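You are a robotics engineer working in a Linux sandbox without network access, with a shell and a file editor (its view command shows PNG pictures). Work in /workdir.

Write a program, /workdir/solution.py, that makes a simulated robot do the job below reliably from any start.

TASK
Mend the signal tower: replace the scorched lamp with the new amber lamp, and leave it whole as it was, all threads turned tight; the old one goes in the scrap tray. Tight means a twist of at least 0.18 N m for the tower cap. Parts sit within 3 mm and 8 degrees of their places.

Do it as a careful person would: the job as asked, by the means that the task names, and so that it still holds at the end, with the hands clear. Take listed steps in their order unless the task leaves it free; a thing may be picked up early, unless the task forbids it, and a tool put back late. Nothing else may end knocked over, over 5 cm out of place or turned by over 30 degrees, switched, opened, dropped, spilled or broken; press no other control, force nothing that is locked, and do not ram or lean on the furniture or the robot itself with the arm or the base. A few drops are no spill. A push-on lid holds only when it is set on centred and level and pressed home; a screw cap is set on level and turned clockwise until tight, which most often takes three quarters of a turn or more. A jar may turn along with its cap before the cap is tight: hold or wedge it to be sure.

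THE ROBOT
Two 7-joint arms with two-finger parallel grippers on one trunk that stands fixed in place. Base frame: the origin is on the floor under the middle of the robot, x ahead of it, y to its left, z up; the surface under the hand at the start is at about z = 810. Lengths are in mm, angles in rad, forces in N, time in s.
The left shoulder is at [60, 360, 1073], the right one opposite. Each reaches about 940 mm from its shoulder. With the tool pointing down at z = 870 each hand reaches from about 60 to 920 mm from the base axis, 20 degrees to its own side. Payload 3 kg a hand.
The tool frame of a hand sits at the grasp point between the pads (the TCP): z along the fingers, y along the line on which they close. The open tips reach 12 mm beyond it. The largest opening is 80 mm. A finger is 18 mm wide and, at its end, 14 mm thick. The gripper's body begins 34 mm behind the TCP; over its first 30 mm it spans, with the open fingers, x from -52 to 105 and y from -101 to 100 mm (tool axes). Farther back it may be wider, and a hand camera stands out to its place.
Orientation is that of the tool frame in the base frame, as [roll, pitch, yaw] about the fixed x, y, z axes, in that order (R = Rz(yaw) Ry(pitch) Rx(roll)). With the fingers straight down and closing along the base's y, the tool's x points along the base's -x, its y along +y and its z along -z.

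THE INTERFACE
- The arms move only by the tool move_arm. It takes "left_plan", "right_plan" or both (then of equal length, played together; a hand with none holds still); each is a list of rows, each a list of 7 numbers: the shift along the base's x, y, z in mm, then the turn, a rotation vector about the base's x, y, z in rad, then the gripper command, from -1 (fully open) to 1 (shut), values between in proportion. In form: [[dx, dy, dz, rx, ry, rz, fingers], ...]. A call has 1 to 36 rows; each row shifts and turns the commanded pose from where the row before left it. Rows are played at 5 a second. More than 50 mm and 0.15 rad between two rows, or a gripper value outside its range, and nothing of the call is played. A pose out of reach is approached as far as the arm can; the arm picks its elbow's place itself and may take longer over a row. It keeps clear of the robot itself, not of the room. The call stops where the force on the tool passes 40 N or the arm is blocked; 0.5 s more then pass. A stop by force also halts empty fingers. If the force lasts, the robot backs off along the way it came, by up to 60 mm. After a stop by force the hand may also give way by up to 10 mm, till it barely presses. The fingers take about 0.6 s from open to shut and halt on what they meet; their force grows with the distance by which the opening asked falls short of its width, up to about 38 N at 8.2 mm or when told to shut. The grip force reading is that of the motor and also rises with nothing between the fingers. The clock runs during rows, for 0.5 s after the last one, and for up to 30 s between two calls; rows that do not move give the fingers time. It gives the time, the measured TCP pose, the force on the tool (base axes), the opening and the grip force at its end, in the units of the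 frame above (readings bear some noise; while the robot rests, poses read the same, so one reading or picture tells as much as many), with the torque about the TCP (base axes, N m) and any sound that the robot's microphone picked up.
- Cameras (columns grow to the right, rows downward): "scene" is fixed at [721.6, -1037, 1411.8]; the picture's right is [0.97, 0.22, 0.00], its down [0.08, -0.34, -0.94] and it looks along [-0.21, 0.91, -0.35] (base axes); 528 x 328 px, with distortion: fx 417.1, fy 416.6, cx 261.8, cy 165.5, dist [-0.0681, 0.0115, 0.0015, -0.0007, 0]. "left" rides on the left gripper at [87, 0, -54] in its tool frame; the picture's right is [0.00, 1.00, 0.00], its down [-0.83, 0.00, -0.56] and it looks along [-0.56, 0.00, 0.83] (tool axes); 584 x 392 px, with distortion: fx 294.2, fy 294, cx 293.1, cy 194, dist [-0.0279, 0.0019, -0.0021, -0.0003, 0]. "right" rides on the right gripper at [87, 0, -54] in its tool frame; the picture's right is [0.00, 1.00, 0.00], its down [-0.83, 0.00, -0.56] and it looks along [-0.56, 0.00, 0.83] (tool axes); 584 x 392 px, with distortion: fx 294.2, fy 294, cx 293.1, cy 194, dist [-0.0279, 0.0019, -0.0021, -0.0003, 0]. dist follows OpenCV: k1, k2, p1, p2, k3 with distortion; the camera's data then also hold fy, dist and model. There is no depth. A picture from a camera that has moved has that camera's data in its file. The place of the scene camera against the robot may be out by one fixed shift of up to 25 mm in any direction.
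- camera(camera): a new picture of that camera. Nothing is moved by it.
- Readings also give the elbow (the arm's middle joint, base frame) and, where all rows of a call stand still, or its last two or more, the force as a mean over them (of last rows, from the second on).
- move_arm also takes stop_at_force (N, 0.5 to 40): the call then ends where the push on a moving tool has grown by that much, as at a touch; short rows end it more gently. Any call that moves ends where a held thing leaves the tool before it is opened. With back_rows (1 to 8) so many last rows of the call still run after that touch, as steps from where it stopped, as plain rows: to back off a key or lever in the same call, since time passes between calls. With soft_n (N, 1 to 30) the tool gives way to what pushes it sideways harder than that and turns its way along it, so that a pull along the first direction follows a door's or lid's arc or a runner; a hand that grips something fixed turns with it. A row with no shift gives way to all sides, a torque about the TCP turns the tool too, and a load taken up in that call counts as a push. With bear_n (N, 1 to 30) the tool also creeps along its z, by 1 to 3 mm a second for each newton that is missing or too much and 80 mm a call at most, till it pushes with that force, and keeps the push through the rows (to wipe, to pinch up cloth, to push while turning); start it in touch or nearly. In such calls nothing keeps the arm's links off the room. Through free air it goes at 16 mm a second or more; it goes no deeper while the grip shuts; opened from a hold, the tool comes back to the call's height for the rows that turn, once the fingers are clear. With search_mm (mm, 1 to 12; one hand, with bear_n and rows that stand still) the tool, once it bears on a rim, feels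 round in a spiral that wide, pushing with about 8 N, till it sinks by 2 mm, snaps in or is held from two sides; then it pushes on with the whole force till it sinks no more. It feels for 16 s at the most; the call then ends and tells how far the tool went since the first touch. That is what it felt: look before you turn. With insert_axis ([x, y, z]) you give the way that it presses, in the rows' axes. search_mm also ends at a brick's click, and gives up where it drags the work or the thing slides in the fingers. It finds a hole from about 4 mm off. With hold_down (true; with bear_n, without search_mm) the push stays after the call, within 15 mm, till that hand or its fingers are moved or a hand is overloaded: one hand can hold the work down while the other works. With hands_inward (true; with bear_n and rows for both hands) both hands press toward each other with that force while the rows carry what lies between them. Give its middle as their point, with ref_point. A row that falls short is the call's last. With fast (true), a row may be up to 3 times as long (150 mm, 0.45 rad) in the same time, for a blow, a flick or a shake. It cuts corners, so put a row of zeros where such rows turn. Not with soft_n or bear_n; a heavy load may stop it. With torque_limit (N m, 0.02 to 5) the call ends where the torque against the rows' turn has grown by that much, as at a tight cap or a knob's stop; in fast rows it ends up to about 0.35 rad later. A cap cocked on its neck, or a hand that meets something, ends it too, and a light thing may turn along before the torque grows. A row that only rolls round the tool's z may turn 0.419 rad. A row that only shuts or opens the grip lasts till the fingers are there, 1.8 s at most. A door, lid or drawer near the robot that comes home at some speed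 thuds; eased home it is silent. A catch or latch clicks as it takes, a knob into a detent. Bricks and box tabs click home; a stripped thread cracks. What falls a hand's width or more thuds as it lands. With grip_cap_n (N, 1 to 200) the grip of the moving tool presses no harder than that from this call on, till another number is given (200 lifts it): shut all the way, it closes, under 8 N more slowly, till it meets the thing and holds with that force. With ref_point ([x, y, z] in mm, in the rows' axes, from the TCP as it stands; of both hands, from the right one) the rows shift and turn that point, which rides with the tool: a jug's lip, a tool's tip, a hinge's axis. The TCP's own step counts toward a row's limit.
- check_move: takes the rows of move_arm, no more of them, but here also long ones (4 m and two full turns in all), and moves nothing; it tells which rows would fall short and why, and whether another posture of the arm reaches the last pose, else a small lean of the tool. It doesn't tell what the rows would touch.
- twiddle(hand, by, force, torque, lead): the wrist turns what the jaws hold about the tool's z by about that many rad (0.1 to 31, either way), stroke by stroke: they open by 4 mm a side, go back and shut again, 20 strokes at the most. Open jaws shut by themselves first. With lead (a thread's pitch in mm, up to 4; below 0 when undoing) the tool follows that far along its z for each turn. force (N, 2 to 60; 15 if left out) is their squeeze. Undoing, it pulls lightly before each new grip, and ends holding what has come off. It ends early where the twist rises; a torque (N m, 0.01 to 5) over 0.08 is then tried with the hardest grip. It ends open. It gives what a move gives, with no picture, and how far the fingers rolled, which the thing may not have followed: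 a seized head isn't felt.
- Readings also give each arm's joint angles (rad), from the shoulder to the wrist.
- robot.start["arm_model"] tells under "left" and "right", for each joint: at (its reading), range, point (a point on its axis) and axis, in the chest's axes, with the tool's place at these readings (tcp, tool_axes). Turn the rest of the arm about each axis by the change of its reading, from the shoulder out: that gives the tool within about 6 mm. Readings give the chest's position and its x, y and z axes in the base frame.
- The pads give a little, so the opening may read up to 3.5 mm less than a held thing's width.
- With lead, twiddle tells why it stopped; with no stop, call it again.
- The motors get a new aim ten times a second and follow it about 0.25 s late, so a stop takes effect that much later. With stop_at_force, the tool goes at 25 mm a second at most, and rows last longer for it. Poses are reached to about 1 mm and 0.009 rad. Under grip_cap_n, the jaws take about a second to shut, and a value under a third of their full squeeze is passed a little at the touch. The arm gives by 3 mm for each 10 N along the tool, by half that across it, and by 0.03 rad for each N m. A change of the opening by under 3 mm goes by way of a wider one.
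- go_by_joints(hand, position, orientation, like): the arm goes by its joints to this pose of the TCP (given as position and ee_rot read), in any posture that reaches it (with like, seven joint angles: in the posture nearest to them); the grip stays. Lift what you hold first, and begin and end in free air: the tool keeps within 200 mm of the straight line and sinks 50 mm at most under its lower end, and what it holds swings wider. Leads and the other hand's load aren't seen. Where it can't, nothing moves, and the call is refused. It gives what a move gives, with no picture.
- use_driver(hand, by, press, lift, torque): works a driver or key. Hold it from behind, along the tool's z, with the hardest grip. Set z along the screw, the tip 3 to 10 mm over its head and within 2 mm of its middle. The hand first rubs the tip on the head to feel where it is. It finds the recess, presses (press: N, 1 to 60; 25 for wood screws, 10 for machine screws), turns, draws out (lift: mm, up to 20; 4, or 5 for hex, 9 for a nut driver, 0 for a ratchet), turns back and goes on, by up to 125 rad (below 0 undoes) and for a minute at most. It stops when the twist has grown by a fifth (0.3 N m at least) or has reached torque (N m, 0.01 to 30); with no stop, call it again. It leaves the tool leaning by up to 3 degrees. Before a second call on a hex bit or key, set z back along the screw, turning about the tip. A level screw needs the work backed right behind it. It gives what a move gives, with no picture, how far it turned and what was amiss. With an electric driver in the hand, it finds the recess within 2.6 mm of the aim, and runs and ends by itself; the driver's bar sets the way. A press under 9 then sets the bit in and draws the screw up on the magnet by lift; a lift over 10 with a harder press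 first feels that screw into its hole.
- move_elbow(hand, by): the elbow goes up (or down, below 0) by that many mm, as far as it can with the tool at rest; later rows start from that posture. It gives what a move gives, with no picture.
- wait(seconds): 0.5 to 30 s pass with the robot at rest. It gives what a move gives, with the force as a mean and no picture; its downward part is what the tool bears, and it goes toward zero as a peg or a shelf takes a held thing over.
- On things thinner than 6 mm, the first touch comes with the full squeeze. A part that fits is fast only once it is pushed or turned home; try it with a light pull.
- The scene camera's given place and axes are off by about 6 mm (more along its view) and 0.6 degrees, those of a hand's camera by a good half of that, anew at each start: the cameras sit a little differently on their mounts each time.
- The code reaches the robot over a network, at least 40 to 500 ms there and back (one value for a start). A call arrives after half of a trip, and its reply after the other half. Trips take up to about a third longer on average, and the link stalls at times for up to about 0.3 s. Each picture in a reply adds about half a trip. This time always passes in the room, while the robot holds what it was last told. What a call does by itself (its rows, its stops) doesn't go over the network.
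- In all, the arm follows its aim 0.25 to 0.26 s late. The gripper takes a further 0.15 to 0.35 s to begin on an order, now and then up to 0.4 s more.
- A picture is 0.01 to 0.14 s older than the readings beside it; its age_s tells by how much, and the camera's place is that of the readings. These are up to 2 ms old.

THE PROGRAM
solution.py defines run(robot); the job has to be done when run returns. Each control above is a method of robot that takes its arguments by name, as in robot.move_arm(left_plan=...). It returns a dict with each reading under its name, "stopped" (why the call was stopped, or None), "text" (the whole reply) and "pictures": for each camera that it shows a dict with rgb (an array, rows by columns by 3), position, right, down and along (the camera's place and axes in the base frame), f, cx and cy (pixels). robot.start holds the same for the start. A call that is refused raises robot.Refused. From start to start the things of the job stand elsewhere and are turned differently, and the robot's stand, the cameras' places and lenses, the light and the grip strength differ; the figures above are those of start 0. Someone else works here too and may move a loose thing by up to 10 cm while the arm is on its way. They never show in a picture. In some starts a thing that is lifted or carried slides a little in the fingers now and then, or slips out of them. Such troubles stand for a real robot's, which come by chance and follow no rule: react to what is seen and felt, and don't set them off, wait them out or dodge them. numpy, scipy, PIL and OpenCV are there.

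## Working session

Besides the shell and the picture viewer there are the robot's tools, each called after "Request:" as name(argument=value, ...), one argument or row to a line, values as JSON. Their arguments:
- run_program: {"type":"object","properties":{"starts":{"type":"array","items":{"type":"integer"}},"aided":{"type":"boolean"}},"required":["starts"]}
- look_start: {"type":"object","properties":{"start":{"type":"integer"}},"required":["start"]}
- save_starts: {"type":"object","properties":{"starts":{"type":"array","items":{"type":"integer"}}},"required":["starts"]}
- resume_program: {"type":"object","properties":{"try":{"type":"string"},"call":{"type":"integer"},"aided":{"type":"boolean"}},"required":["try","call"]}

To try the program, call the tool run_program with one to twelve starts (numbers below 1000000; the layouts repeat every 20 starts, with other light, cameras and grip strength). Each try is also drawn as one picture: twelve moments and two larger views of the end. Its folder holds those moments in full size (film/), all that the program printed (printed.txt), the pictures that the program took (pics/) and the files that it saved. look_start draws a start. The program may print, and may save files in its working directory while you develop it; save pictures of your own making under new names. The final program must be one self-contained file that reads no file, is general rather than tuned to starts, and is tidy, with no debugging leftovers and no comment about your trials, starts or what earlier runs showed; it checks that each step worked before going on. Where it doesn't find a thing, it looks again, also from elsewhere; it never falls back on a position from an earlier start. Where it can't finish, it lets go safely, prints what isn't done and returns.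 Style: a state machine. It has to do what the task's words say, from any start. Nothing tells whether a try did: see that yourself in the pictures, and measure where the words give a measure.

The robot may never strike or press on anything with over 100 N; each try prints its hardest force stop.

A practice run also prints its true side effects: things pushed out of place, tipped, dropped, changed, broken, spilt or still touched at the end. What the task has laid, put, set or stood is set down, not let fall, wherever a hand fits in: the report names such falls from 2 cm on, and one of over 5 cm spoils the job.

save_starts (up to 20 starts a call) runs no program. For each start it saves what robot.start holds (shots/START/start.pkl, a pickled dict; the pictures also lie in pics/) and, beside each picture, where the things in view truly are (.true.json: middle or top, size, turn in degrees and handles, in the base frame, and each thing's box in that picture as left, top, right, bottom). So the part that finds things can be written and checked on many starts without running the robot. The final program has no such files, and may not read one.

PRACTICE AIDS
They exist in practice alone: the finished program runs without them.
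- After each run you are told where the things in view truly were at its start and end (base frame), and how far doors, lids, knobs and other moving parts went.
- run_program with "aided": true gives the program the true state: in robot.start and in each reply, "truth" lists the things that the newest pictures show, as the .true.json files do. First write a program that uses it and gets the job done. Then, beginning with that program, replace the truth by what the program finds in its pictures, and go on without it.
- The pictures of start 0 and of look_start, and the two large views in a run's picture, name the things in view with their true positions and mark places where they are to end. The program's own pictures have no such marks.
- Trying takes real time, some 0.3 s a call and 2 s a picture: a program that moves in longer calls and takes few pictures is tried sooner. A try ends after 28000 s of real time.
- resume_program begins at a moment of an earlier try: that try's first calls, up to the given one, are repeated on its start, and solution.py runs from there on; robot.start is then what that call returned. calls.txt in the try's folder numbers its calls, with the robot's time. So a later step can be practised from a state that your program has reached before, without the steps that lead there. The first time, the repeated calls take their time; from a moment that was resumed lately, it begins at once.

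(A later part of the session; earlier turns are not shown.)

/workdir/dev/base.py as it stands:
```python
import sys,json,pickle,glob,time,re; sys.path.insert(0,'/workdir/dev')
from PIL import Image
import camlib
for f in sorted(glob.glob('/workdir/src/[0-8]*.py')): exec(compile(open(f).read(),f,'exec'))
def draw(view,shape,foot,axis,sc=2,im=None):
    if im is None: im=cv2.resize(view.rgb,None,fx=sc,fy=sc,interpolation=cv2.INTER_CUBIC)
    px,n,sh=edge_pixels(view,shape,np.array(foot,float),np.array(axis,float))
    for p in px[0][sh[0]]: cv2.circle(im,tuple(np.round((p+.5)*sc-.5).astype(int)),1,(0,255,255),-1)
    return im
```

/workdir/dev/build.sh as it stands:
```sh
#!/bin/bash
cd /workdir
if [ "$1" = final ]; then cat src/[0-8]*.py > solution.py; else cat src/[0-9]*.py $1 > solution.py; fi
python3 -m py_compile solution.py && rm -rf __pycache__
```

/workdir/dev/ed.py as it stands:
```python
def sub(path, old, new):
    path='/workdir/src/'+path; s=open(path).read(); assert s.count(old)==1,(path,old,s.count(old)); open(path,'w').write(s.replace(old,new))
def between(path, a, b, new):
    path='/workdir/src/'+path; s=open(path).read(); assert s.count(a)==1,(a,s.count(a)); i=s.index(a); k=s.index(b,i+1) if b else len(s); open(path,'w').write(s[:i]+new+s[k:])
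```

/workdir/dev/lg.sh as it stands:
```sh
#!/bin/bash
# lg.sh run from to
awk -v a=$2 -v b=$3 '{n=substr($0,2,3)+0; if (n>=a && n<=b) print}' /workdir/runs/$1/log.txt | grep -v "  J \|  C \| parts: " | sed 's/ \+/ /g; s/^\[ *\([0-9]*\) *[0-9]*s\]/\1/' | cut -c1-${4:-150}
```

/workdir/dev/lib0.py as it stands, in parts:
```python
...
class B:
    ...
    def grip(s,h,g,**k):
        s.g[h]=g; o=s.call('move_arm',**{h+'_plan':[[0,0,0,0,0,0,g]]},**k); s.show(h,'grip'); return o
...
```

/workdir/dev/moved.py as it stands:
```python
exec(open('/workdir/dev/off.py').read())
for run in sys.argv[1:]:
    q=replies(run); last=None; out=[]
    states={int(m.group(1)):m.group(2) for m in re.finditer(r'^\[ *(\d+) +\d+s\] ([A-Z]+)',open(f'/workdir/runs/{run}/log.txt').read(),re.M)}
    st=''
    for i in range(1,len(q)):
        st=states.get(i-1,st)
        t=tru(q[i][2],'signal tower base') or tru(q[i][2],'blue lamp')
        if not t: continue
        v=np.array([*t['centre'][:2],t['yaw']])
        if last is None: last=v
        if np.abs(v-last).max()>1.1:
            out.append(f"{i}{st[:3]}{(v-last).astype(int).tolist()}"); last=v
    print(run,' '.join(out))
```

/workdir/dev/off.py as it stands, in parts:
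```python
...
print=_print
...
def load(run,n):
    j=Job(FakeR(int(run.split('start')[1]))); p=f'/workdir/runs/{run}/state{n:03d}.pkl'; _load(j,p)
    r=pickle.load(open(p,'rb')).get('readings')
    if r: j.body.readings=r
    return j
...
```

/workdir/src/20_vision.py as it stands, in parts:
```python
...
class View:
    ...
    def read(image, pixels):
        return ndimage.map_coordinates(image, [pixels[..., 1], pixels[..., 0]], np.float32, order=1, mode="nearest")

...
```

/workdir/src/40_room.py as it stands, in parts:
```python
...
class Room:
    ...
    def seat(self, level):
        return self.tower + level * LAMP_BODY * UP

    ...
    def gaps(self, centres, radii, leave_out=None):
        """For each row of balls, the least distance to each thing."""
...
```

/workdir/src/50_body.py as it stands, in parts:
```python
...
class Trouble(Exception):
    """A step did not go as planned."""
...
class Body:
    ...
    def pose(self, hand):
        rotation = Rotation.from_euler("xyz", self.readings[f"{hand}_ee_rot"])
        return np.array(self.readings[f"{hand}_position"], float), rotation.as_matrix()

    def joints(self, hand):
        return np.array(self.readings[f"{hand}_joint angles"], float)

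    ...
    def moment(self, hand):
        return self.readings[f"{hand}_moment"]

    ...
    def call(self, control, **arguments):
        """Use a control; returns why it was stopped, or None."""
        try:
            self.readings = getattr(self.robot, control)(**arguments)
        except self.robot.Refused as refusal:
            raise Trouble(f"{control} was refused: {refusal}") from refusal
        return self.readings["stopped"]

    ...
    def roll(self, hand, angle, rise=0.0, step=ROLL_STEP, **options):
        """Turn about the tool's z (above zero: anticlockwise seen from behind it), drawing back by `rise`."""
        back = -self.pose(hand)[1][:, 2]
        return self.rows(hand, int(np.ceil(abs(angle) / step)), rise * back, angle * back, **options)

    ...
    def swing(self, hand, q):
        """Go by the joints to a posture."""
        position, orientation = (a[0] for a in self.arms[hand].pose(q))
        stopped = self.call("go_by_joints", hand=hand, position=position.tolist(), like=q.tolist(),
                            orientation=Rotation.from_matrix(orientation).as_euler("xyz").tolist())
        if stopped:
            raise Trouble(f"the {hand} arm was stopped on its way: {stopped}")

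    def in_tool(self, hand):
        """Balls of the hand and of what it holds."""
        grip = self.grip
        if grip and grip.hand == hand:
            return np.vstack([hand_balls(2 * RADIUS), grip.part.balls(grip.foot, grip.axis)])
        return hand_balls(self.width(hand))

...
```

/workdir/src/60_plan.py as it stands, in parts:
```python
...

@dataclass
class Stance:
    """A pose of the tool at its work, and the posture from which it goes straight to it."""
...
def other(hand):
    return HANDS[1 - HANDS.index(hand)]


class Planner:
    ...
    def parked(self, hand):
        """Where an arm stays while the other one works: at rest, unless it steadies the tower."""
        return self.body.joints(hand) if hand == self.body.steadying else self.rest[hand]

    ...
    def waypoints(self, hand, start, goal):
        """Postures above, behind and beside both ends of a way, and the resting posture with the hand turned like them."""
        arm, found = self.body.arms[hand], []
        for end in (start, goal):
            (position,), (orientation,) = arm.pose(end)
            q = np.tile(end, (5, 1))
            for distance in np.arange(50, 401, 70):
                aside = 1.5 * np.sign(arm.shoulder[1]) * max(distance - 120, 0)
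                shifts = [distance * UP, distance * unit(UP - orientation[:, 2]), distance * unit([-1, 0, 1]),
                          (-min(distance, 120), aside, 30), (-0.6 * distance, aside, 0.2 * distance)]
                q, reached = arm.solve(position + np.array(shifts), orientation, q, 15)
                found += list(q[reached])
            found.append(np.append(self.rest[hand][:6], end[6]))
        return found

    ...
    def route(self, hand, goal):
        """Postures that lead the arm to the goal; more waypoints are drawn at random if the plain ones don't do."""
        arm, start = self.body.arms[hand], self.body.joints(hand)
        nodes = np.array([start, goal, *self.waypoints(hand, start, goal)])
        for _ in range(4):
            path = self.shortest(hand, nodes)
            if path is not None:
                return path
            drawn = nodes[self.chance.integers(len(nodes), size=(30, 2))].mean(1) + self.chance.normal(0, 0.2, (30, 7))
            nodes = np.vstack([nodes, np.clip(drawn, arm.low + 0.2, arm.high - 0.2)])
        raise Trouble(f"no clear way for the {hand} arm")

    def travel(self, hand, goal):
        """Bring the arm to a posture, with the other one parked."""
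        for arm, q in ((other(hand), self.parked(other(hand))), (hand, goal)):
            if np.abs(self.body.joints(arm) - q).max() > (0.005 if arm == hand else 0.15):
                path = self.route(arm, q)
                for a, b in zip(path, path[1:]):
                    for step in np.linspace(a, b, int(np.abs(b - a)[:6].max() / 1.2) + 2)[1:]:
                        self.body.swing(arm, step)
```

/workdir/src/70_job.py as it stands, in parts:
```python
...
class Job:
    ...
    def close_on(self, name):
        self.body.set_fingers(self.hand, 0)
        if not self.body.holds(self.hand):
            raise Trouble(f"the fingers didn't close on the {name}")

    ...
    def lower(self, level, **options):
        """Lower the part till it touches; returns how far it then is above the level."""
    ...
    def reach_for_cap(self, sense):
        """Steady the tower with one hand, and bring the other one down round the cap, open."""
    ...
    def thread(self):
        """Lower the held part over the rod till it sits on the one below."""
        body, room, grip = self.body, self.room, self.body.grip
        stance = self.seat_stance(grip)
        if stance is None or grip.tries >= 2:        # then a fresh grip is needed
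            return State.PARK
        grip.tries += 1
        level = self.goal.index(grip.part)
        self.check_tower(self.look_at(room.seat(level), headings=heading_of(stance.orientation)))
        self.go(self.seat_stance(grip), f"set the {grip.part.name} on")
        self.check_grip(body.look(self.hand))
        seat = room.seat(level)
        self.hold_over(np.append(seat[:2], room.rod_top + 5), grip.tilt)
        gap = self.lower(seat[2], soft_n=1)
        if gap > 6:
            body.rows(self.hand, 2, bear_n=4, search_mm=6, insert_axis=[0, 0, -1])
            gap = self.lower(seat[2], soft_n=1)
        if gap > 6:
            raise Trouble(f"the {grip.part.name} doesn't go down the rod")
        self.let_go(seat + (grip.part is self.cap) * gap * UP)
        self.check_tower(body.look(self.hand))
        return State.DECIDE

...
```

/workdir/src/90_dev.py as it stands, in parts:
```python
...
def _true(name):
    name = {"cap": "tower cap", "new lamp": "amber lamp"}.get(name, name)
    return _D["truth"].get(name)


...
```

```bash
cd /workdir; cat > dev/t4.py <<'EOF'
exec(open('/workdir/dev/off.py').read())
j=load('020_start20',80); P=j.planner; b=j.body; h='left'
nodes=np.array([b.joints(h),P.rest[h],*P.waypoints(h,b.joints(h),P.rest[h])])
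G=lambda q:P.gaps(h,q,b.in_tool(h),other_at=b.joints('right'))
pos=b.arms[h].pose(nodes)[0]
for a,c in [(0,5),(0,10),(10,15),(15,20),(20,25),(25,29),(29,1),(25,1),(26,1),(20,1)]:
    g=G(np.linspace(nodes[a],nodes[c],30)); print(a,c,pos[a],pos[c],g.min().round(1),g.min(0).argmin(),g.min(1).argmin())
cv2.imwrite('dev/m.png',cv2.resize(cv2.imread('runs/020_start20/map.png'),None,fx=2,fy=2))
EOF
python3 dev/t4.py
```

```text
0 5 [534.4  -1.  884.2] [484.4  -1.  914.2] 26.3 0 0
0 10 [534.4  -1.  884.2] [414.4  -1.  914.2] 26.3 0 0
10 15 [414.4  -1.  914.2] [414.4 104.  914.2] 52.5 1 0
15 20 [414.4 104.  914.2] [414.4 209.  914.2] 56.3 0 0
20 25 [414.4 209.  914.2] [414.4 314.  914.2] 56.3 0 29
25 29 [414.4 314.  914.2] [414.4 419.  914.2] 56.3 0 29
29 1 [414.4 419.  914.2] [ 360.1  414.1 1273. ] -21.0 2 15
25 1 [414.4 314.  914.2] [ 360.1  414.1 1273. ] -36.8 12 12
26 1 [336.4 314.  950.2] [ 360.1  414.1 1273. ] 2.5 12 13
20 1 [414.4 209.  914.2] [ 360.1  414.1 1273. ] -61.6 12 12
```

View /workdir/dev/m.png

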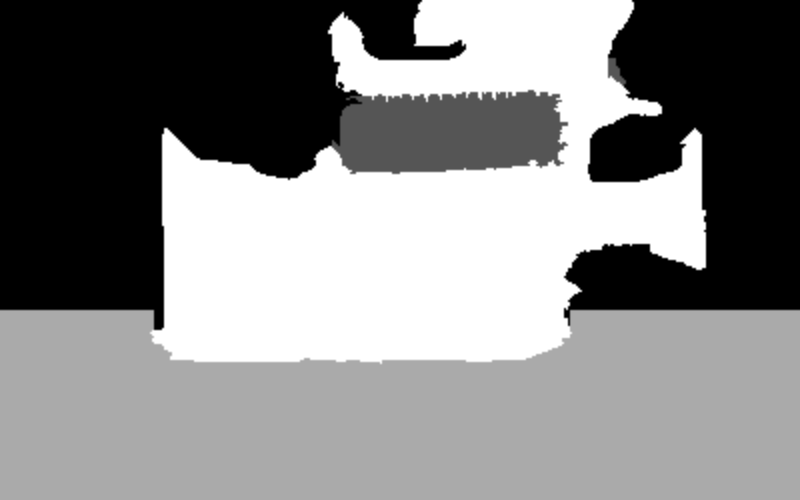

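```bash
cd /workdir; python3 - <<'EOF'
exec(open('/workdir/dev/ed.py').read())
f='60_plan.py'
sub(f,'q = np.tile(end, (5, 1))','q = np.tile(end, (6, 1))')
sub(f,'''(-min(distance, 120), aside, 30), (-0.6 * distance, aside, 0.2 * distance)]''','''(-min(distance, 120), aside, 30), (-0.6 * distance, aside, 0.2 * distance),
                          (-0.6 * distance, aside, 0.6 * abs(aside))]''')
between(f,'    def travel(',None,'''    def bring(self, hand, goal, slack):
        if np.abs(self.body.joints(hand) - goal).max() > slack:
            path = self.route(hand, goal)
            for a, b in zip(path, path[1:]):
                for step in np.linspace(a, b, int(np.abs(b - a)[:6].max() / 1.2) + 2)[1:]:
                    self.body.swing(hand, step)

    def travel(self, hand, goal):
        """Park the other arm, making way for it if need be, and bring this one to a posture."""
        try:
            self.bring(other(hand), self.parked(other(hand)), 0.15)
        except NoWay:
            self.bring(hand, self.rest[hand], 0.15)
            self.bring(other(hand), self.parked(other(hand)), 0.15)
        self.bring(hand, goal, 0.005)
''')
sub(f,'raise Trouble(f"no clear way','raise NoWay(f"no clear way')
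sub(f,'''@dataclass
class Stance:''','''class NoWay(Trouble):
    """No clear route was found."""


@dataclass
class Stance:''')
EOF
cat > dev/t4.py <<'EOF'
exec(open('/workdir/dev/off.py').read())
j=load('020_start20',80); P=j.planner; b=j.body; h='left'; t=time.time()
print(b.arms[h].pose(P.route('left',P.rest['left']))[0],time.time()-t)
EOF
python3 dev/t4.py; dev/build.sh; for s in 22 24 27 28; do echo == $s; python3 dev/moved.py 020_start$s | tail -3; grep "gap \|go " runs/020_start$s/log.txt | sed 's/ \+/ /g' | grep gap | cut -c1-40 | tr '\n' ' '; done; dev/lg.sh 020_start22 205 274 150
```

```text
== 22
020_start22 226TIG[-1, 1, -2]
[ 92 495s] gap 0.2 [110 568s] gap 0.3 [133 659s] gap -0.3 [157 751s] gap 0.6 [178 836s] gap 5.2 [202 910s] gap 3.7 == 24
020_start24 43UNS[0, 0, -2] 57UNS[-1, 0, -2] 203THR[-1, 2, 0] 205THR[1, -2, 0]
[ 87 494s] gap 0.4 [105 569s] gap 0.7 [127 668s] gap 1.6 [155 755s] gap 0.7 [177 827s] gap 0.1 [202 914s] gap 7.9 [204 947s] gap 3.0 == 27
020_start27 
[ 88 434s] gap 0.7 [108 479s] gap 0.6 [130 564s] gap 5.0 [144 629s] gap 5.7 [156 678s] gap 4.7 [180 776s] gap 1.5 [203 855s] gap 46.6 [205 871s] gap 0.1 [227 937s] gap 8.4 [229 947s] gap 2.9 == 28
020_start28 221TIG[-1, 0, -2]
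[ 85 484s] gap 0.7 [107 565s] gap 0.8 [131 672s] gap 1.8 [156 773s] gap 1.3 [180 862s] gap 47.2 [182 914s] gap 0.6 [203 973s] gap 9.1 [205 1005s] gap 3.7 206 tower [729.4 30.4 894.5] [-0.6 0.4 -1. ] standing:0.76 standing:0.63
206 TIGHTEN 
206 go steady the tower right h-30 t83 cost 1.64
213 M r 4 [ 80.4 -46. 0.1] r0.00 -> [728.5, 32.5, 883.5] F [-0.6, 0.2, -0.6] Mz -0.01 w 80.0 stop_a=6.0 standing:1.00
214 M r 1 [-0.3 -1.5 -1. ] r0.00 -> [727.8, 30.1, 882.5] F [0.0, 0.0, -0.8] Mz 0.01 w 80.0 
215 M r 1 [0.4 0.9 0. ] r0.00 -> [728.4, 30.7, 882.5] F [0.1, -1.1, 0.7] Mz 0.02 w 80.0 
216 M r 1 [0. 0. 0.] r0.00 -> [728.1, 30.8, 882.2] F [-0.3, -0.3, 0.6] Mz -0.04 w 49.5 
216 go turn the cap left h-140 t0 cost 1.68
220 tower [729.1 30.8 894.5] [-0.9 -0.2 -1. ] standing:0.74 standing:0.59
221 M l 1 [-0.5 0.9 0. ] r0.00 -> [728.9, 30.9, 1126.1] F [-0.3, -0.5, 0.0] Mz 0.01 w 79.9 stop_a=6.0 
222 M l 3 [ 0.2 -0.1 -59.9] r0.01 -> [728.3, 31.8, 1067.0] F [-0.6, -0.3, -0.1] Mz 0.01 w 79.9 stop_a=6.0 
223 M l 1 [ 0.8 -1. -0.8] r0.00 -> [729.6, 30.0, 1067.1] F [0.7, 0.1, 0.3] Mz -0.01 w 79.9 
224 M l 1 [-0.5 0.8 -0.9] r0.00 -> [729.4, 30.9, 1064.9] F [-0.3, 0.8, 0.3] Mz 0.01 w 79.9 
225 M l 1 [0. 0. 0.] r0.00 -> [729.1, 30.8, 1064.6] F [-0.2, -0.7, 0.8] Mz 0.01 w 49.1 
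226 M l 36 [-0. -0. -0.6] r3.54 -> [729.4, 31.3, 1064.0] F [-1.3, 0.3, -2.0] Mz 0.0 w 49.1 torque=0.2 
227 M l 9 [-0. -0. -0.1] r0.89 -> [729.4, 31.1, 1063.9] F [-2.4, 1.2, 0.7] Mz 0.01 w 49.1 torque=0.2 
228 M l 1 [0. 0. 0.] r0.00 -> [729.2, 30.9, 1064.0] F [-0.1, 0.0, -1.0] Mz 0.0 w 80.3 
229 M l 12 [0. 0. 0.] r4.55 -> [729.1, 30.6, 1064.3] F [0.5, -0.4, 0.6] Mz -0.01 w 80.3 
230 M l 1 [-0. 0.2 1.2] r0.01 -> [729.3, 30.8, 1065.7] F [-0.7, -0.4, -0.3] Mz -0.05 w 80.3 
231 M l 1 [0. 0. 0.] r0.00 -> [729.1, 31.0, 1065.6] F [-2.9, 1.3, -0.1] Mz 0.0 w 49.4 
232 M l 36 [-0. -0. -0.6] r3.55 -> [728.9, 31.3, 1064.9] F [-0.1, -0.2, -3.0] Mz 0.0 w 49.4 torque=0.2 
233 M l 10 [-0. -0. -0.2] r0.99 -> [729.6, 31.1, 1065.0] F [-4.0, 1.3, -1.1] Mz 0.03 w 49.4 torque=0.2 
234 M l 1 [0. 0. 0.] r0.00 -> [730.0, 31.0, 1065.8] F [-0.3, 0.3, 0.6] Mz 0.01 w 80.0 
235 M l 12 [0. 0. 0.] r4.56 -> [729.0, 31.2, 1065.4] F [0.1, -0.1, 0.0] Mz 0.03 w 80.0 
236 M l 1 [ 0.1 -0.4 -0.6] r0.01 -> [729.1, 31.2, 1065.3] F [-0.9, 0.4, -0.3] Mz 0.0 w 80.0 
237 M l 1 [0. 0. 0.] r0.00 -> [729.1, 31.1, 1065.2] F [-3.0, 2.6, 1.4] Mz -0.01 w 49.0 
238 M l 36 [-0. -0. -0.6] r3.56 -> [729.3, 31.0, 1064.5] F [-2.6, 0.9, -0.2] Mz -0.04 w 49.0 torque=0.2 
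239 M l 10 [-0. -0. -0.2] r0.99 -> [729.1, 31.2, 1064.2] F [0.2, 0.0, 0.3] Mz 0.0 w 49.0 torque=0.2 
240 M l 1 [0. 0. 0.] r0.00 -> [729.1, 31.2, 1064.3] F [0.3, 0.4, 0.6] Mz 0.01 w 79.8 
241 M l 12 [0. 0. 0.] r4.55 -> [729.4, 30.2, 1066.0] F [-0.6, 0.0, 0.0] Mz -0.01 w 79.8 
242 M l 1 [-0.3 0.6 -1.9] r0.00 -> [728.8, 31.8, 1063.3] F [-0.2, 0.0, -0.7] Mz 0.01 w 79.8 
243 M l 1 [0. 0. 0.] r0.00 -> [729.1, 31.7, 1063.4] F [-0.2, 0.1, -0.1] Mz 0.02 w 49.4 
244 M l 36 [-0. 0. -0.6] r3.57 -> [729.9, 31.1, 1063.2] F [-4.0, 0.6, 0.2] Mz 0.03 w 49.4 torque=0.2 
245 M l 10 [-0. 0. -0.2] r0.99 -> [728.9, 31.5, 1062.7] F [-3.8, -0.6, 0.4] Mz 0.01 w 49.4 torque=0.2 
246 M l 1 [0. 0. 0.] r0.00 -> [729.4, 31.4, 1062.9] F [-0.1, -0.2, -0.8] Mz 0.02 w 80.2 
247 M l 12 [0. 0. 0.] r4.56 -> [729.2, 31.3, 1063.6] F [0.0, -0.3, -0.5] Mz -0.02 w 80.2 
248 M l 1 [-0.1 -0.5 -0.2] r0.00 -> [729.4, 31.5, 1063.3] F [-0.3, -0.3, -0.1] Mz 0.0 w 80.2 
249 M l 1 [0. 0. 0.] r0.00 -> [728.6, 31.0, 1062.8] F [0.3, 0.4, 0.2] Mz -0.01 w 49.4 
250 M l 36 [ 0. 0. -0.6] r3.57 -> [728.4, 31.3, 1062.7] F [-2.0, 2.0, 0.4] Mz -0.13 w 49.4 torque=0.2 in row 9 (left hand): the torque grew by the amo
251 M l 1 [0. 0. 0.] r0.07 -> [728.4, 31.4, 1062.6] F [-0.5, 0.1, -0.1] Mz 0.2 w 49.4 
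252 M l 1 [0. 0. 0.] r0.07 -> [728.6, 31.5, 1062.7] F [-3.3, 1.6, 0.4] Mz 0.23 w 49.4 
253 M l 1 [0. 0. 0.] r0.07 -> [728.5, 31.9, 1062.3] F [-0.4, 0.1, 0.3] Mz 0.1 w 49.4 
254 M l 1 [0. 0. 0.] r0.07 -> [728.5, 31.9, 1062.3] F [-0.5, -0.2, -0.4] Mz 0.34 w 49.4 
255 M l 1 [0. 0. 0.] r0.07 -> [728.4, 31.9, 1062.3] F [1.4, -1.0, 0.1] Mz 0.36 w 49.4 
256 M l 1 [0. 0. 0.] r0.00 -> [728.5, 32.0, 1062.3] F [0.5, 0.2, 0.0] Mz -0.01 w 80.3 
257 M l 3 [ 0. 0. 60.] r0.00 -> [727.6, 31.9, 1123.0] F [-0.4, -0.4, 0.2] Mz 0.0 w 80.3 stop_a=6.0 
258 M r 1 [0. 0. 0.] r0.00 -> [728.5, 32.0, 882.3] F [0.0, 0.5, -0.2] Mz 0.03 w 79.9 
259 M r 4 [-78.1 44.7 0. ] r0.00 -> [652.1, 76.7, 882.4] F [0.4, 0.0, 0.3] Mz 0.02 w 79.9 stop_a=6.0 
259 INSPECT 
259 go look from right h-80 t20 cost 0.81
266 go look from right h-40 t65 cost 0.85
271 tower [729.2 30.8 894.5] [ 0.2 -0.2 0. ] standing:0.94 standing:0.64
271 LEAVE standing:0.93 standing:0.97 gap:0.97
274 !! The tower is mended.
274 !! END mended True troubles 0 t real 1254Traceback (most recent call last):
  File "/workdir/dev/t4.py", line 3, in <module>
    print(b.arms[h].pose(P.route('left',P.rest['left']))[0],time.time()-t)
                         ~~~~~~~^^^^^^^^^^^^^^^^^^^^^^^
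  File "/workdir/src/60_plan.py", line 178, in route
    raise NoWay(f"no clear way for the {hand} arm")
NoWay: no clear way for the left arm
```

```bash
cd /workdir; python3 - <<'EOF'
exec(open('/workdir/dev/ed.py').read())
f='70_job.py'
sub(f,'''        gap = self.lower(seat[2], soft_n=1)
        if gap > 6:
            body.rows''','''        gap = self.lower(seat[2], soft_n=1)
        if gap > (6 if grip.part is self.cap else 3.5):
            body.rows''')
EOF
cat > dev/e10.py <<'EOF'
RESUME=("020_start22",259)
def _experiment(job):
    b=job.body; b.call("wait",seconds=0.5)
    job.reach_for_cap(1); job.close_on("cap"); out=[]
    for i in range(22):
        b.roll(job.hand,0.04); t=_true("cap"); out.append(b.moment(job.hand)[2])
    print(out)
EOF
dev/build.sh dev/e10.py; grep -n "^ *259\|^ *258" runs/020_start22/calls.txt | cut -c1-200
```

```text
258:258 646.3 s move_arm
259:259 650.7 s move_arm
```

Request:
resume_program(
  try="020_start22",
  call=259,
  aided=true,
)

```text
start 22: the program ran to its end; ended at 703 s after 40 calls; force stops 0; side effects: st base is still touched; st cap is still touched; picture: runs/021_start22/film.png
truly, at the start (base frame, mm): blue lamp middle [730.0, 30.0, 916.0], turned -90.0 degrees; green lamp middle [730.0, 30.0, 954.0], turned -90.0 degrees; amber lamp middle [599.0, 160.0, 831.0], turned 78.0 degrees; red lamp middle [730.0, 30.0, 1030.0], turned -90.0 degrees; tower cap middle [730.0, 30.0, 1059.0], turned -90.0 degrees; scorched lamp middle [730.0, 30.0, 992.0], turned -90.0 degrees; scrap tray top [750.0, -200.0, 814.0], turned -93.0 degrees
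truly, at the end (base frame, mm): blue lamp middle [729.0, 32.0, 916.0], turned -93.0 degrees; green lamp middle [729.0, 32.0, 954.0], turned -93.0 degrees; amber lamp middle [729.0, 32.0, 992.0], turned 75.0 degrees; red lamp middle [728.0, 32.0, 1030.0], turned -34.0 degrees; tower cap middle [729.0, 32.0, 1059.0], turned 124.0 degrees; scorched lamp middle [760.0, -204.0, 835.0], turned -119.0 degrees; scrap tray top [750.0, -200.0, 814.0], turned -93.0 degrees; signal tower base middle [729.0, 32.0, 937.0], turned -93.0 degrees; scrap tray middle [750.0, -200.0, 825.0], turned -93.0 degrees; keyboard middle [980.0, -160.0, 823.0], turned -88.0 degrees; near mouse cord middle [1146.0, 109.0, 904.0]; voltage stabiliser middle [1070.0, 298.0, 858.0], turned -90.0 degrees; near computer middle [1147.0, 178.0, 964.0], turned -90.0 degrees
truly, parts that move: near computer button slides from 0 (shut) to 2 (open) mm: -0 at the start, -0 to -0 on the way, -0 at the end; near mouse wheel turns from 0 (shut) to 360 (open) degrees: 0 at the start, 0 to 0 on the way, 0 at the end; stabiliser button slides from 0 (shut) to 2 (open) mm: -0 at the start, -0 to -0 on the way, -0 at the end
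[299] [-0.29, -0.32, -0.28, -0.21, -0.21, -0.23, -0.17, -0.14, -0.19, -0.13, -0.16, -0.15, -0.17, -0.04, -0.05, -0.1, -0.04, -0.08, -0.06, -0.03, -0.03, -0.03]
[299] END mended False troubles 0 t real 633
```

```bash
cd /workdir; dev/build.sh
```

```text
(no output)
```

Request:
run_program(
  starts=[30,31,32,33,34,35,36,37,38,39,40,49],
  aided=true,
)

```text
start 30: the program ran to its end; ended at 683 s after 254 calls; force stops 0; side effects: none; picture: runs/022_start30/film.png
truly, at the start (base frame, mm): blue lamp middle [630.0, -70.0, 916.0], turned -90.0 degrees; green lamp middle [630.0, -70.0, 954.0], turned -90.0 degrees; amber lamp middle [569.0, 139.0, 831.0], turned -132.0 degrees; red lamp middle [630.0, -70.0, 1030.0], turned -90.0 degrees; tower cap middle [630.0, -70.0, 1059.0], turned -90.0 degrees; scorched lamp middle [630.0, -70.0, 992.0], turned -90.0 degrees; scrap tray top [650.0, -300.0, 814.0], turned -93.0 degrees; near mouse wheel middle [850.0, 64.0, 1142.0], turned to 0.0 degrees (shut 0.0, open 360.0); near computer button middle [808.0, 58.0, 1048.0], slid to -0.0 (shut 0.0, open 2.0); near mouse middle [868.0, 87.0, 1137.0], turned -128.0 degrees
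truly, at the end (base frame, mm): blue lamp middle [630.0, -71.0, 916.0], turned -88.0 degrees; green lamp middle [630.0, -71.0, 954.0], turned -88.0 degrees; amber lamp middle [630.0, -71.0, 992.0], turned -173.0 degrees; red lamp middle [630.0, -72.0, 1030.0], turned -68.0 degrees; tower cap middle [630.0, -71.0, 1059.0], turned 49.0 degrees; scorched lamp middle [651.0, -304.0, 835.0], turned 73.0 degrees; scrap tray top [650.0, -300.0, 814.0], turned -93.0 degrees
truly, parts that move: near mouse wheel turns from 0 (shut) to 360 (open) degrees: 0 at the start, 0 to 0 on the way, 0 at the end; near computer button slides from 0 (shut) to 2 (open) mm: -0 at the start, -0 to -0 on the way, -0 at the end; stabiliser button slides from 0 (shut) to 2 (open) mm: -0 at the start, -0 to -0 on the way, -0 at the end; near monitor turns from 0 (shut) to 15 (open) degrees: -0 at the start, -0 to -0 on the way, -0 at the end
[254] The tower is mended.
[254] END mended True troubles 0 t real 1358

start 31: the program ran to its end; ended at 317 s after 85 calls; force stops 0; side effects: none; picture: runs/022_start31/film.png
truly, at the start (base frame, mm): blue lamp middle [630.0, -20.0, 916.0], turned -90.0 degrees; green lamp middle [630.0, -20.0, 954.0], turned -90.0 degrees; amber lamp middle [611.0, 80.0, 831.0], turned -126.0 degrees; red lamp middle [630.0, -20.0, 1030.0], turned -90.0 degrees; tower cap middle [630.0, -20.0, 1059.0], turned -90.0 degrees; scorched lamp middle [630.0, -20.0, 992.0], turned -90.0 degrees; scrap tray top [650.0, -250.0, 814.0], turned -93.0 degrees; near mouse wheel middle [850.0, 114.0, 1142.0], turned to 0.0 degrees (shut 0.0, open 360.0); near computer button middle [808.0, 108.0, 1048.0], slid to -0.0 (shut 0.0, open 2.0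); scrap tray middle [650.0, -250.0, 825.0], turned -93.0 degrees; near mouse middle [868.0, 137.0, 1137.0], turned -128.0 degrees
truly, at the end (base frame, mm): blue lamp middle [630.0, -20.0, 916.0], turned -90.0 degrees; green lamp middle [630.0, -20.0, 954.0], turned -90.0 degrees; amber lamp middle [611.0, 80.0, 831.0], turned -126.0 degrees; red lamp middle [630.0, -20.0, 1030.0], turned -90.0 degrees; tower cap middle [630.0, -20.0, 1059.0], turned -90.0 degrees; scorched lamp middle [630.0, -20.0, 992.0], turned -90.0 degrees; scrap tray top [650.0, -250.0, 814.0], turned -93.0 degrees
truly, parts that move: near mouse wheel turns from 0 (shut) to 360 (open) degrees: 0 at the start, 0 to 0 on the way, 0 at the end; near computer button slides from 0 (shut) to 2 (open) mm: -0 at the start, -0 to -0 on the way, -0 at the end; stabiliser button slides from 0 (shut) to 2 (open) mm: -0 at the start, -0 to -0 on the way, -0 at the end
[38] UNSCREW: no clear places for one hand at the cap and the other at the housing
[44] UNSCREW: no clear places for one hand at the cap and the other at the housing
[47] UNSCREW: no clear places for one hand at the cap and the other at the housing
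[50] UNSCREW: no clear places for one hand at the cap and the other at the housing
[53] UNSCREW: no clear places for one hand at the cap and the other at the housing
[56] UNSCREW: no clear places for one hand at the cap and the other at the housing
[60] UNSCREW: no clear places for one hand at the cap and the other at the housing
[64] UNSCREW: no clear places for one hand at the cap and the other at the housing
[67] UNSCREW: no clear places for one hand at the cap and the other at the housing
[70] UNSCREW: no clear places for one hand at the cap and the other at the housing
[73] UNSCREW: no clear places for one hand at the cap and the other at the housing
[76] UNSCREW: no clear places for one hand at the cap and the other at the housing
[79] UNSCREW: no clear places for one hand at the cap and the other at the housing
[83] UNSCREW: no clear places for one hand at the cap and the other at the housing
[85] Not done: the new lamp is not in its place; the scorched lamp is not in the tray; the cap is not tight; the work has not passed its last check
[85] END mended False troubles 14 t real 818

start 32: the program ran to its end; ended at 685 s after 298 calls; force stops 0; side effects: none; picture: runs/022_start32/film.png
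truly, at the start (base frame, mm): blue lamp middle [680.0, 30.0, 916.0], turned -90.0 degrees; green lamp middle [680.0, 30.0, 954.0], turned -90.0 degrees; amber lamp middle [746.0, -41.0, 831.0], turned -139.0 degrees; red lamp middle [680.0, 30.0, 1030.0], turned -90.0 degrees; tower cap middle [680.0, 30.0, 1059.0], turned -90.0 degrees; scorched lamp middle [680.0, 30.0, 992.0], turned -90.0 degrees; scrap tray top [700.0, -200.0, 814.0], turned -93.0 degrees; near mouse wheel middle [900.0, 164.0, 1142.0], turned to 0.0 degrees (shut 0.0, open 360.0)
truly, at the end (base frame, mm): blue lamp middle [678.0, 30.0, 916.0], turned -86.0 degrees; green lamp middle [678.0, 29.0, 954.0], turned -86.0 degrees; amber lamp middle [678.0, 29.0, 992.0], turned -128.0 degrees; red lamp middle [678.0, 29.0, 1030.0], turned -116.0 degrees; tower cap middle [678.0, 30.0, 1059.0], turned 112.0 degrees; scorched lamp middle [691.0, -200.0, 835.0], turned 12.0 degrees; scrap tray top [700.0, -200.0, 814.0], turned -93.0 degrees
truly, parts that move: near mouse wheel turns from 0 (shut) to 360 (open) degrees: 0 at the start, 0 to 0 on the way, 0 at the end; near computer button slides from 0 (shut) to 2 (open) mm: -0 at the start, -0 to -0 on the way, -0 at the end; stabiliser button slides from 0 (shut) to 2 (open) mm: -0 at the start, -0 to -0 on the way, -0 at the end
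[125] TAKE: the scorched lamp didn't come up with the hand
[142] SCRAP: go_by_joints was refused: it found no way there; nothing moved
[297] The tower is mended.
[297] END mended True troubles 2 t real 1246

start 33: the program ran to its end; ended at 658 s after 268 calls; force stops 0; side effects: none; picture: runs/022_start33/film.png
truly, at the start (base frame, mm): blue lamp middle [580.0, 130.0, 916.0], turned -90.0 degrees; green lamp middle [580.0, 130.0, 954.0], turned -90.0 degrees; amber lamp middle [628.0, 329.0, 831.0], turned 91.0 degrees; red lamp middle [580.0, 130.0, 1030.0], turned -90.0 degrees; tower cap middle [580.0, 130.0, 1059.0], turned -90.0 degrees; scorched lamp middle [580.0, 130.0, 992.0], turned -90.0 degrees; scrap tray top [600.0, -100.0, 814.0], turned -93.0 degrees; near mouse wheel middle [800.0, 264.0, 1142.0], turned to 0.0 degrees (shut 0.0, open 360.0); near mouse middle [818.0, 287.0, 1137.0], turned -128.0 degrees; near computer button middle [758.0, 258.0, 1048.0], slid to -0.0 (shut 0.0, open 2.0); scrap tray middle [600.0, -100.0, 825.0], turned -93.0 degrees; signal tower base middle [580.0, 130.0, 937.0], turned -90.0 degrees
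truly, at the end (base frame, mm): blue lamp middle [579.0, 129.0, 916.0], turned -91.0 degrees; green lamp middle [579.0, 129.0, 954.0], turned -91.0 degrees; amber lamp middle [580.0, 130.0, 992.0], turned 150.0 degrees; red lamp middle [579.0, 130.0, 1030.0], turned -101.0 degrees; tower cap middle [579.0, 129.0, 1059.0], turned -1.0 degrees; scorched lamp middle [600.0, -100.0, 835.0], turned 49.0 degrees; scrap tray top [600.0, -100.0, 814.0], turned -93.0 degrees
truly, parts that move: near mouse wheel turns from 0 (shut) to 360 (open) degrees: 0 at the start, 0 to 0 on the way, 0 at the end; near computer button slides from 0 (shut) to 2 (open) mm: -0 at the start, -0 to -0 on the way, -0 at the end; stabiliser button slides from 0 (shut) to 2 (open) mm: -0 at the start, -0 to -0 on the way, -0 at the end
[268] The tower is mended.
[268] END mended True troubles 0 t real 1242

start 34: the program ran to its end; ended at 641 s after 268 calls; force stops 0; side effects: none; picture: runs/022_start34/film.png
truly, at the start (base frame, mm): blue lamp middle [580.0, 130.0, 916.0], turned -90.0 degrees; green lamp middle [580.0, 130.0, 954.0], turned -90.0 degrees; amber lamp middle [530.0, 46.0, 831.0], turned 17.0 degrees; red lamp middle [580.0, 130.0, 1030.0], turned -90.0 degrees; tower cap middle [580.0, 130.0, 1059.0], turned -90.0 degrees; scorched lamp middle [580.0, 130.0, 992.0], turned -90.0 degrees; scrap tray top [600.0, -100.0, 814.0], turned -93.0 degrees; near mouse wheel middle [800.0, 264.0, 1142.0], turned to 0.0 degrees (shut 0.0, open 360.0); near computer button middle [758.0, 258.0, 1048.0], slid to -0.0 (shut 0.0, open 2.0); near mouse middle [818.0, 287.0, 1137.0], turned -128.0 degrees; scrap tray middle [600.0, -100.0, 825.0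], turned -93.0 degrees
truly, at the end (base frame, mm): blue lamp middle [577.0, 132.0, 916.0], turned -93.0 degrees; green lamp middle [577.0, 132.0, 954.0], turned -93.0 degrees; amber lamp middle [577.0, 133.0, 992.0], turned 46.0 degrees; red lamp middle [577.0, 133.0, 1030.0], turned -95.0 degrees; tower cap middle [577.0, 132.0, 1059.0], turned 66.0 degrees; scorched lamp middle [592.0, -102.0, 835.0], turned 167.0 degrees; scrap tray top [600.0, -100.0, 814.0], turned -93.0 degrees
truly, parts that move: near mouse wheel turns from 0 (shut) to 360 (open) degrees: 0 at the start, 0 to 0 on the way, 0 at the end; near computer button slides from 0 (shut) to 2 (open) mm: -0 at the start, -0 to -0 on the way, -0 at the end; stabiliser button slides from 0 (shut) to 2 (open) mm: -0 at the start, -0 to -0 on the way, -0 at the end; near monitor turns from 0 (shut) to 15 (open) degrees: -0 at the start, -0 to -0 on the way, -0 at the end
[268] The tower is mended.
[268] END mended True troubles 0 t real 1272

start 35: the program ran to its end; ended at 284 s after 77 calls; force stops 0; side effects: none; picture: runs/022_start35/film.png
truly, at the start (base frame, mm): blue lamp middle [530.0, 30.0, 916.0], turned -90.0 degrees; green lamp middle [530.0, 30.0, 954.0], turned -90.0 degrees; amber lamp middle [479.0, 111.0, 831.0], turned 22.0 degrees; red lamp middle [530.0, 30.0, 1030.0], turned -90.0 degrees; tower cap middle [530.0, 30.0, 1059.0], turned -90.0 degrees; scorched lamp middle [530.0, 30.0, 992.0], turned -90.0 degrees; scrap tray top [550.0, -200.0, 814.0], turned -93.0 degrees; near mouse wheel middle [750.0, 164.0, 1142.0], turned to 0.0 degrees (shut 0.0, open 360.0); near mouse middle [768.0, 187.0, 1137.0], turned -128.0 degrees; near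 computer button middle [708.0, 158.0, 1048.0], slid to -0.0 (shut 0.0, open 2.0); stabiliser button middle [739.0, 296.0, 879.0], slid to -0.0 (shut 0.0, open 2.0)
truly, at the end (base frame, mm): blue lamp middle [530.0, 30.0, 916.0], turned -90.0 degrees; green lamp middle [530.0, 30.0, 954.0], turned -90.0 degrees; amber lamp middle [479.0, 111.0, 831.0], turned 22.0 degrees; red lamp middle [530.0, 30.0, 1030.0], turned -90.0 degrees; tower cap middle [530.0, 30.0, 1059.0], turned -90.0 degrees; scorched lamp middle [530.0, 30.0, 992.0], turned -90.0 degrees; scrap tray top [550.0, -200.0, 814.0], turned -93.0 degrees
truly, parts that move: near mouse wheel turns from 0 (shut) to 360 (open) degrees: 0 at the start, 0 to 0 on the way, 0 at the end; near computer button slides from 0 (shut) to 2 (open) mm: -0 at the start, -0 to -0 on the way, -0 at the end; stabiliser button slides from 0 (shut) to 2 (open) mm: -0 at the start, -0 to -0 on the way, -0 at the end; near monitor turns from 0 (shut) to 15 (open) degrees: -0 at the start, -0 to -0 on the way, -0 at the end
[33] UNSCREW: no clear places for one hand at the cap and the other at the housing
[37] UNSCREW: no clear places for one hand at the cap and the other at the housing
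[40] UNSCREW: no clear places for one hand at the cap and the other at the housing
[43] UNSCREW: no clear places for one hand at the cap and the other at the housing
[46] UNSCREW: no clear places for one hand at the cap and the other at the housing
[49] UNSCREW: no clear places for one hand at the cap and the other at the housing
[53] UNSCREW: no clear places for one hand at the cap and the other at the housing
[59] UNSCREW: no clear places for one hand at the cap and the other at the housing
[62] UNSCREW: no clear places for one hand at the cap and the other at the housing
[65] UNSCREW: no clear places for one hand at the cap and the other at the housing
[69] UNSCREW: no clear places for one hand at the cap and the other at the housing
[72] UNSCREW: no clear places for one hand at the cap and the other at the housing
[74] UNSCREW: no clear places for one hand at the cap and the other at the housing
[76] UNSCREW: no clear places for one hand at the cap and the other at the housing
[77] Not done: the new lamp is not in its place; the scorched lamp is not in the tray; the cap is not tight; the work has not passed its last check
[77] END mended False troubles 14 t real 747

start 36: the program ran to its end; ended at 722 s after 294 calls; force stops 0; side effects: none; picture: runs/022_start36/film.png
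truly, at the start (base frame, mm): blue lamp middle [680.0, 80.0, 916.0], turned -90.0 degrees; green lamp middle [680.0, 80.0, 954.0], turned -90.0 degrees; amber lamp middle [633.0, 211.0, 831.0], turned 100.0 degrees; red lamp middle [680.0, 80.0, 1030.0], turned -90.0 degrees; tower cap middle [680.0, 80.0, 1059.0], turned -90.0 degrees; scorched lamp middle [680.0, 80.0, 992.0], turned -90.0 degrees; scrap tray top [700.0, -150.0, 814.0], turned -93.0 degrees; near mouse wheel middle [900.0, 214.0, 1142.0], turned to 0.0 degrees (shut 0.0, open 360.0); near mouse middle [918.0, 237.0, 1137.0], turned -128.0 degrees; near computer button middle [858.0, 208.0, 1048.0], slid to -0.0 (shut 0.0, open 2.0)
truly, at the end (base frame, mm): blue lamp middle [677.0, 82.0, 916.0], turned -93.0 degrees; green lamp middle [677.0, 82.0, 954.0], turned -93.0 degrees; amber lamp middle [677.0, 82.0, 992.0], turned 111.0 degrees; red lamp middle [677.0, 82.0, 1030.0], turned -92.0 degrees; tower cap middle [677.0, 82.0, 1059.0], turned 115.0 degrees; scorched lamp middle [691.0, -150.0, 835.0], turned 17.0 degrees; scrap tray top [700.0, -150.0, 814.0], turned -93.0 degrees
truly, parts that move: near mouse wheel turns from 0 (shut) to 360 (open) degrees: 0 at the start, 0 to 0 on the way, 0 at the end; near computer button slides from 0 (shut) to 2 (open) mm: -0 at the start, -0 to -0 on the way, -0 at the end; stabiliser button slides from 0 (shut) to 2 (open) mm: -0 at the start, -0 to -0 on the way, -0 at the end
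[121] SCRAP: go_by_joints was refused: it found no way there; nothing moved
[193] TAKE: the fingers didn't close on the cap
[293] The tower is mended.
[293] END mended True troubles 2 t real 1334

start 37: the program ran to its end; ended at 673 s after 282 calls; force stops 0; side effects: none; picture: runs/022_start37/film.png
truly, at the start (base frame, mm): blue lamp middle [630.0, 80.0, 916.0], turned -90.0 degrees; green lamp middle [630.0, 80.0, 954.0], turned -90.0 degrees; amber lamp middle [512.0, 185.0, 831.0], turned -108.0 degrees; red lamp middle [630.0, 80.0, 1030.0], turned -90.0 degrees; tower cap middle [630.0, 80.0, 1059.0], turned -90.0 degrees; scorched lamp middle [630.0, 80.0, 992.0], turned -90.0 degrees; scrap tray top [650.0, -150.0, 814.0], turned -93.0 degrees; near mouse wheel middle [850.0, 214.0, 1142.0], turned to 0.0 degrees (shut 0.0, open 360.0); scrap tray middle [650.0, -150.0, 825.0], turned -93.0 degrees; near computer button middle [808.0, 208.0, 1048.0], slid to -0.0 (shut 0.0, open 2.0); near mouse middle [868.0, 237.0, 1137.0], turned -128.0 degrees; signal tower base middle [630.0, 80.0, 937.0], turned -90.0 degrees
truly, at the end (base frame, mm): blue lamp middle [628.0, 79.0, 916.0], turned -89.0 degrees; green lamp middle [628.0, 79.0, 954.0], turned -89.0 degrees; amber lamp middle [628.0, 78.0, 992.0], turned -106.0 degrees; red lamp middle [628.0, 78.0, 1030.0], turned -91.0 degrees; tower cap middle [628.0, 79.0, 1059.0], turned 107.0 degrees; scorched lamp middle [650.0, -155.0, 835.0], turned 58.0 degrees; scrap tray top [650.0, -150.0, 814.0], turned -93.0 degrees
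truly, parts that move: near mouse wheel turns from 0 (shut) to 360 (open) degrees: 0 at the start, 0 to 0 on the way, 0 at the end; near computer button slides from 0 (shut) to 2 (open) mm: -0 at the start, -0 to -0 on the way, -0 at the end; stabiliser button slides from 0 (shut) to 2 (open) mm: -0 at the start, -0 to -0 on the way, -0 at the end
[163] TAKE: the red lamp didn't come up with the hand
[282] The tower is mended.
[282] END mended True troubles 1 t real 1311

start 38: the program ran to its end; ended at 674 s after 274 calls; force stops 0; side effects: none; picture: runs/022_start38/film.png
truly, at the start (base frame, mm): blue lamp middle [630.0, -20.0, 916.0], turned -90.0 degrees; green lamp middle [630.0, -20.0, 954.0], turned -90.0 degrees; amber lamp middle [523.0, 92.0, 831.0], turned -129.0 degrees; red lamp middle [630.0, -20.0, 1030.0], turned -90.0 degrees; tower cap middle [630.0, -20.0, 1059.0], turned -90.0 degrees; scorched lamp middle [630.0, -20.0, 992.0], turned -90.0 degrees; scrap tray top [650.0, -250.0, 814.0], turned -93.0 degrees; near mouse wheel middle [850.0, 114.0, 1142.0], turned to 0.0 degrees (shut 0.0, open 360.0); near computer button middle [808.0, 108.0, 1048.0], slid to -0.0 (shut 0.0, open 2.0); near mouse middle [868.0, 137.0, 1137.0], turned -128.0 degrees
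truly, at the end (base frame, mm): blue lamp middle [630.0, -21.0, 916.0], turned -94.0 degrees; green lamp middle [630.0, -21.0, 954.0], turned -94.0 degrees; amber lamp middle [629.0, -20.0, 992.0], turned -131.0 degrees; red lamp middle [629.0, -20.0, 1030.0], turned -134.0 degrees; tower cap middle [630.0, -21.0, 1059.0], turned 98.0 degrees; scorched lamp middle [650.0, -252.0, 835.0], turned 158.0 degrees; scrap tray top [650.0, -250.0, 814.0], turned -93.0 degrees
truly, parts that move: near mouse wheel turns from 0 (shut) to 360 (open) degrees: 0 at the start, 0 to 0 on the way, 0 at the end; near computer button slides from 0 (shut) to 2 (open) mm: -0 at the start, -0 to -0 on the way, -0 at the end; stabiliser button slides from 0 (shut) to 2 (open) mm: -0 at the start, -0 to -0 on the way, -0 at the end; near monitor turns from 0 (shut) to 15 (open) degrees: -0 at the start, -0 to -0 on the way, -0 at the end
[274] The tower is mended.
[274] END mended True troubles 0 t real 1236

start 39: the program ran to its end; ended at 607 s after 270 calls; force stops 0; side effects: none; picture: runs/022_start39/film.png
truly, at the start (base frame, mm): blue lamp middle [680.0, -70.0, 916.0], turned -90.0 degrees; green lamp middle [680.0, -70.0, 954.0], turned -90.0 degrees; amber lamp middle [709.0, 50.0, 831.0], turned 38.0 degrees; red lamp middle [680.0, -70.0, 1030.0], turned -90.0 degrees; tower cap middle [680.0, -70.0, 1059.0], turned -90.0 degrees; scorched lamp middle [680.0, -70.0, 992.0], turned -90.0 degrees; scrap tray top [700.0, -300.0, 814.0], turned -93.0 degrees; near computer button middle [858.0, 58.0, 1048.0], slid to -0.0 (shut 0.0, open 2.0); near mouse middle [918.0, 87.0, 1137.0], turned -128.0 degrees; scrap tray middle [700.0,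 -300.0, 825.0], turned -93.0 degrees; signal tower base middle [680.0, -70.0, 937.0], turned -90.0 degrees
truly, at the end (base frame, mm): blue lamp middle [680.0, -71.0, 916.0], turned -87.0 degrees; green lamp middle [680.0, -71.0, 954.0], turned -87.0 degrees; amber lamp middle [680.0, -71.0, 992.0], turned 8.0 degrees; red lamp middle [680.0, -71.0, 1030.0], turned -84.0 degrees; tower cap middle [680.0, -71.0, 1059.0], turned -10.0 degrees; scorched lamp middle [702.0, -303.0, 835.0], turned -141.0 degrees; scrap tray top [700.0, -300.0, 814.0], turned -93.0 degrees
truly, parts that move: near computer button slides from 0 (shut) to 2 (open) mm: -0 at the start, -0 to -0 on the way, -0 at the end; stabiliser button slides from 0 (shut) to 2 (open) mm: -0 at the start, -0 to -0 on the way, -0 at the end
[270] The tower is mended.
[270] END mended True troubles 0 t real 1125

start 40: the program ran to its end; ended at 698 s after 285 calls; force stops 0; side effects: none; picture: runs/022_start40/film.png
truly, at the start (base frame, mm): blue lamp middle [580.0, 80.0, 916.0], turned -90.0 degrees; green lamp middle [580.0, 80.0, 954.0], turned -90.0 degrees; amber lamp middle [638.0, 248.0, 831.0], turned -41.0 degrees; red lamp middle [580.0, 80.0, 1030.0], turned -90.0 degrees; tower cap middle [580.0, 80.0, 1059.0], turned -90.0 degrees; scorched lamp middle [580.0, 80.0, 992.0], turned -90.0 degrees; scrap tray top [600.0, -150.0, 814.0], turned -93.0 degrees; near mouse wheel middle [800.0, 214.0, 1142.0], turned to 0.0 degrees (shut 0.0, open 360.0); near computer button middle [758.0, 208.0, 1048.0], slid to -0.0 (shut 0.0, open 2.0); near mouse middle [818.0, 237.0, 1137.0], turned -128.0 degrees
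truly, at the end (base frame, mm): blue lamp middle [580.0, 80.0, 916.0], turned -88.0 degrees; green lamp middle [580.0, 80.0, 954.0], turned -88.0 degrees; amber lamp middle [580.0, 80.0, 992.0], turned -88.0 degrees; red lamp middle [579.0, 80.0, 1030.0], turned -87.0 degrees; tower cap middle [580.0, 80.0, 1059.0], turned 10.0 degrees; scorched lamp middle [602.0, -153.0, 835.0], turned 60.0 degrees; scrap tray top [600.0, -150.0, 814.0], turned -93.0 degrees
truly, parts that move: near mouse wheel turns from 0 (shut) to 360 (open) degrees: 0 at the start, 0 to 0 on the way, 0 at the end; near computer button slides from 0 (shut) to 2 (open) mm: -0 at the start, -0 to -0 on the way, -0 at the end; stabiliser button slides from 0 (shut) to 2 (open) mm: -0 at the start, -0 to -0 on the way, -0 at the end; near monitor turns from 0 (shut) to 15 (open) degrees: -0 at the start, -0 to -0 on the way, -0 at the end
[197] TAKE: the fingers didn't close on the cap
[285] The tower is mended.
[285] END mended True troubles 1 t real 1270

start 49: the program ran to its end; ended at 668 s after 288 calls; force stops 0; side effects: none; picture: runs/022_start49/film.png
truly, at the start (base frame, mm): blue lamp middle [630.0, -20.0, 916.0], turned -90.0 degrees; green lamp middle [630.0, -20.0, 954.0], turned -90.0 degrees; amber lamp middle [679.0, 155.0, 831.0], turned -125.0 degrees; red lamp middle [630.0, -20.0, 1030.0], turned -90.0 degrees; tower cap middle [630.0, -20.0, 1059.0], turned -90.0 degrees; scorched lamp middle [630.0, -20.0, 992.0], turned -90.0 degrees; scrap tray top [650.0, -250.0, 814.0], turned -93.0 degrees; near mouse wheel middle [850.0, 114.0, 1142.0], turned to 0.0 degrees (shut 0.0, open 360.0); near computer button middle [808.0, 108.0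, 1048.0], slid to -0.0 (shut 0.0, open 2.0); near mouse middle [868.0, 137.0, 1137.0], turned -128.0 degrees; scrap tray middle [650.0, -250.0, 825.0], turned -93.0 degrees
truly, at the end (base frame, mm): blue lamp middle [628.0, -21.0, 916.0], turned -94.0 degrees; green lamp middle [628.0, -21.0, 954.0], turned -94.0 degrees; amber lamp middle [628.0, -21.0, 992.0], turned -178.0 degrees; red lamp middle [628.0, -21.0, 1030.0], turned -62.0 degrees; tower cap middle [628.0, -21.0, 1059.0], turned 109.0 degrees; scorched lamp middle [649.0, -253.0, 835.0], turned 69.0 degrees; scrap tray top [650.0, -250.0, 814.0], turned -93.0 degrees
truly, parts that move: near mouse wheel turns from 0 (shut) to 360 (open) degrees: 0 at the start, 0 to 0 on the way, 0 at the end; near computer button slides from 0 (shut) to 2 (open) mm: -0 at the start, -0 to -0 on the way, -0 at the end; stabiliser button slides from 0 (shut) to 2 (open) mm: -0 at the start, -0 to -0 on the way, -0 at the end; near monitor turns from 0 (shut) to 15 (open) degrees: -0 at the start, -0 to -0 on the way, -0 at the end
[159] TAKE: the red lamp didn't come up with the hand
[199] THREAD: the right arm was stopped on its way: stopped (right hand): the held thing left the tool; the commanded pose is now the measured one
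[288] The tower is mended.
[288] END mended True troubles 2 t real 1279
```

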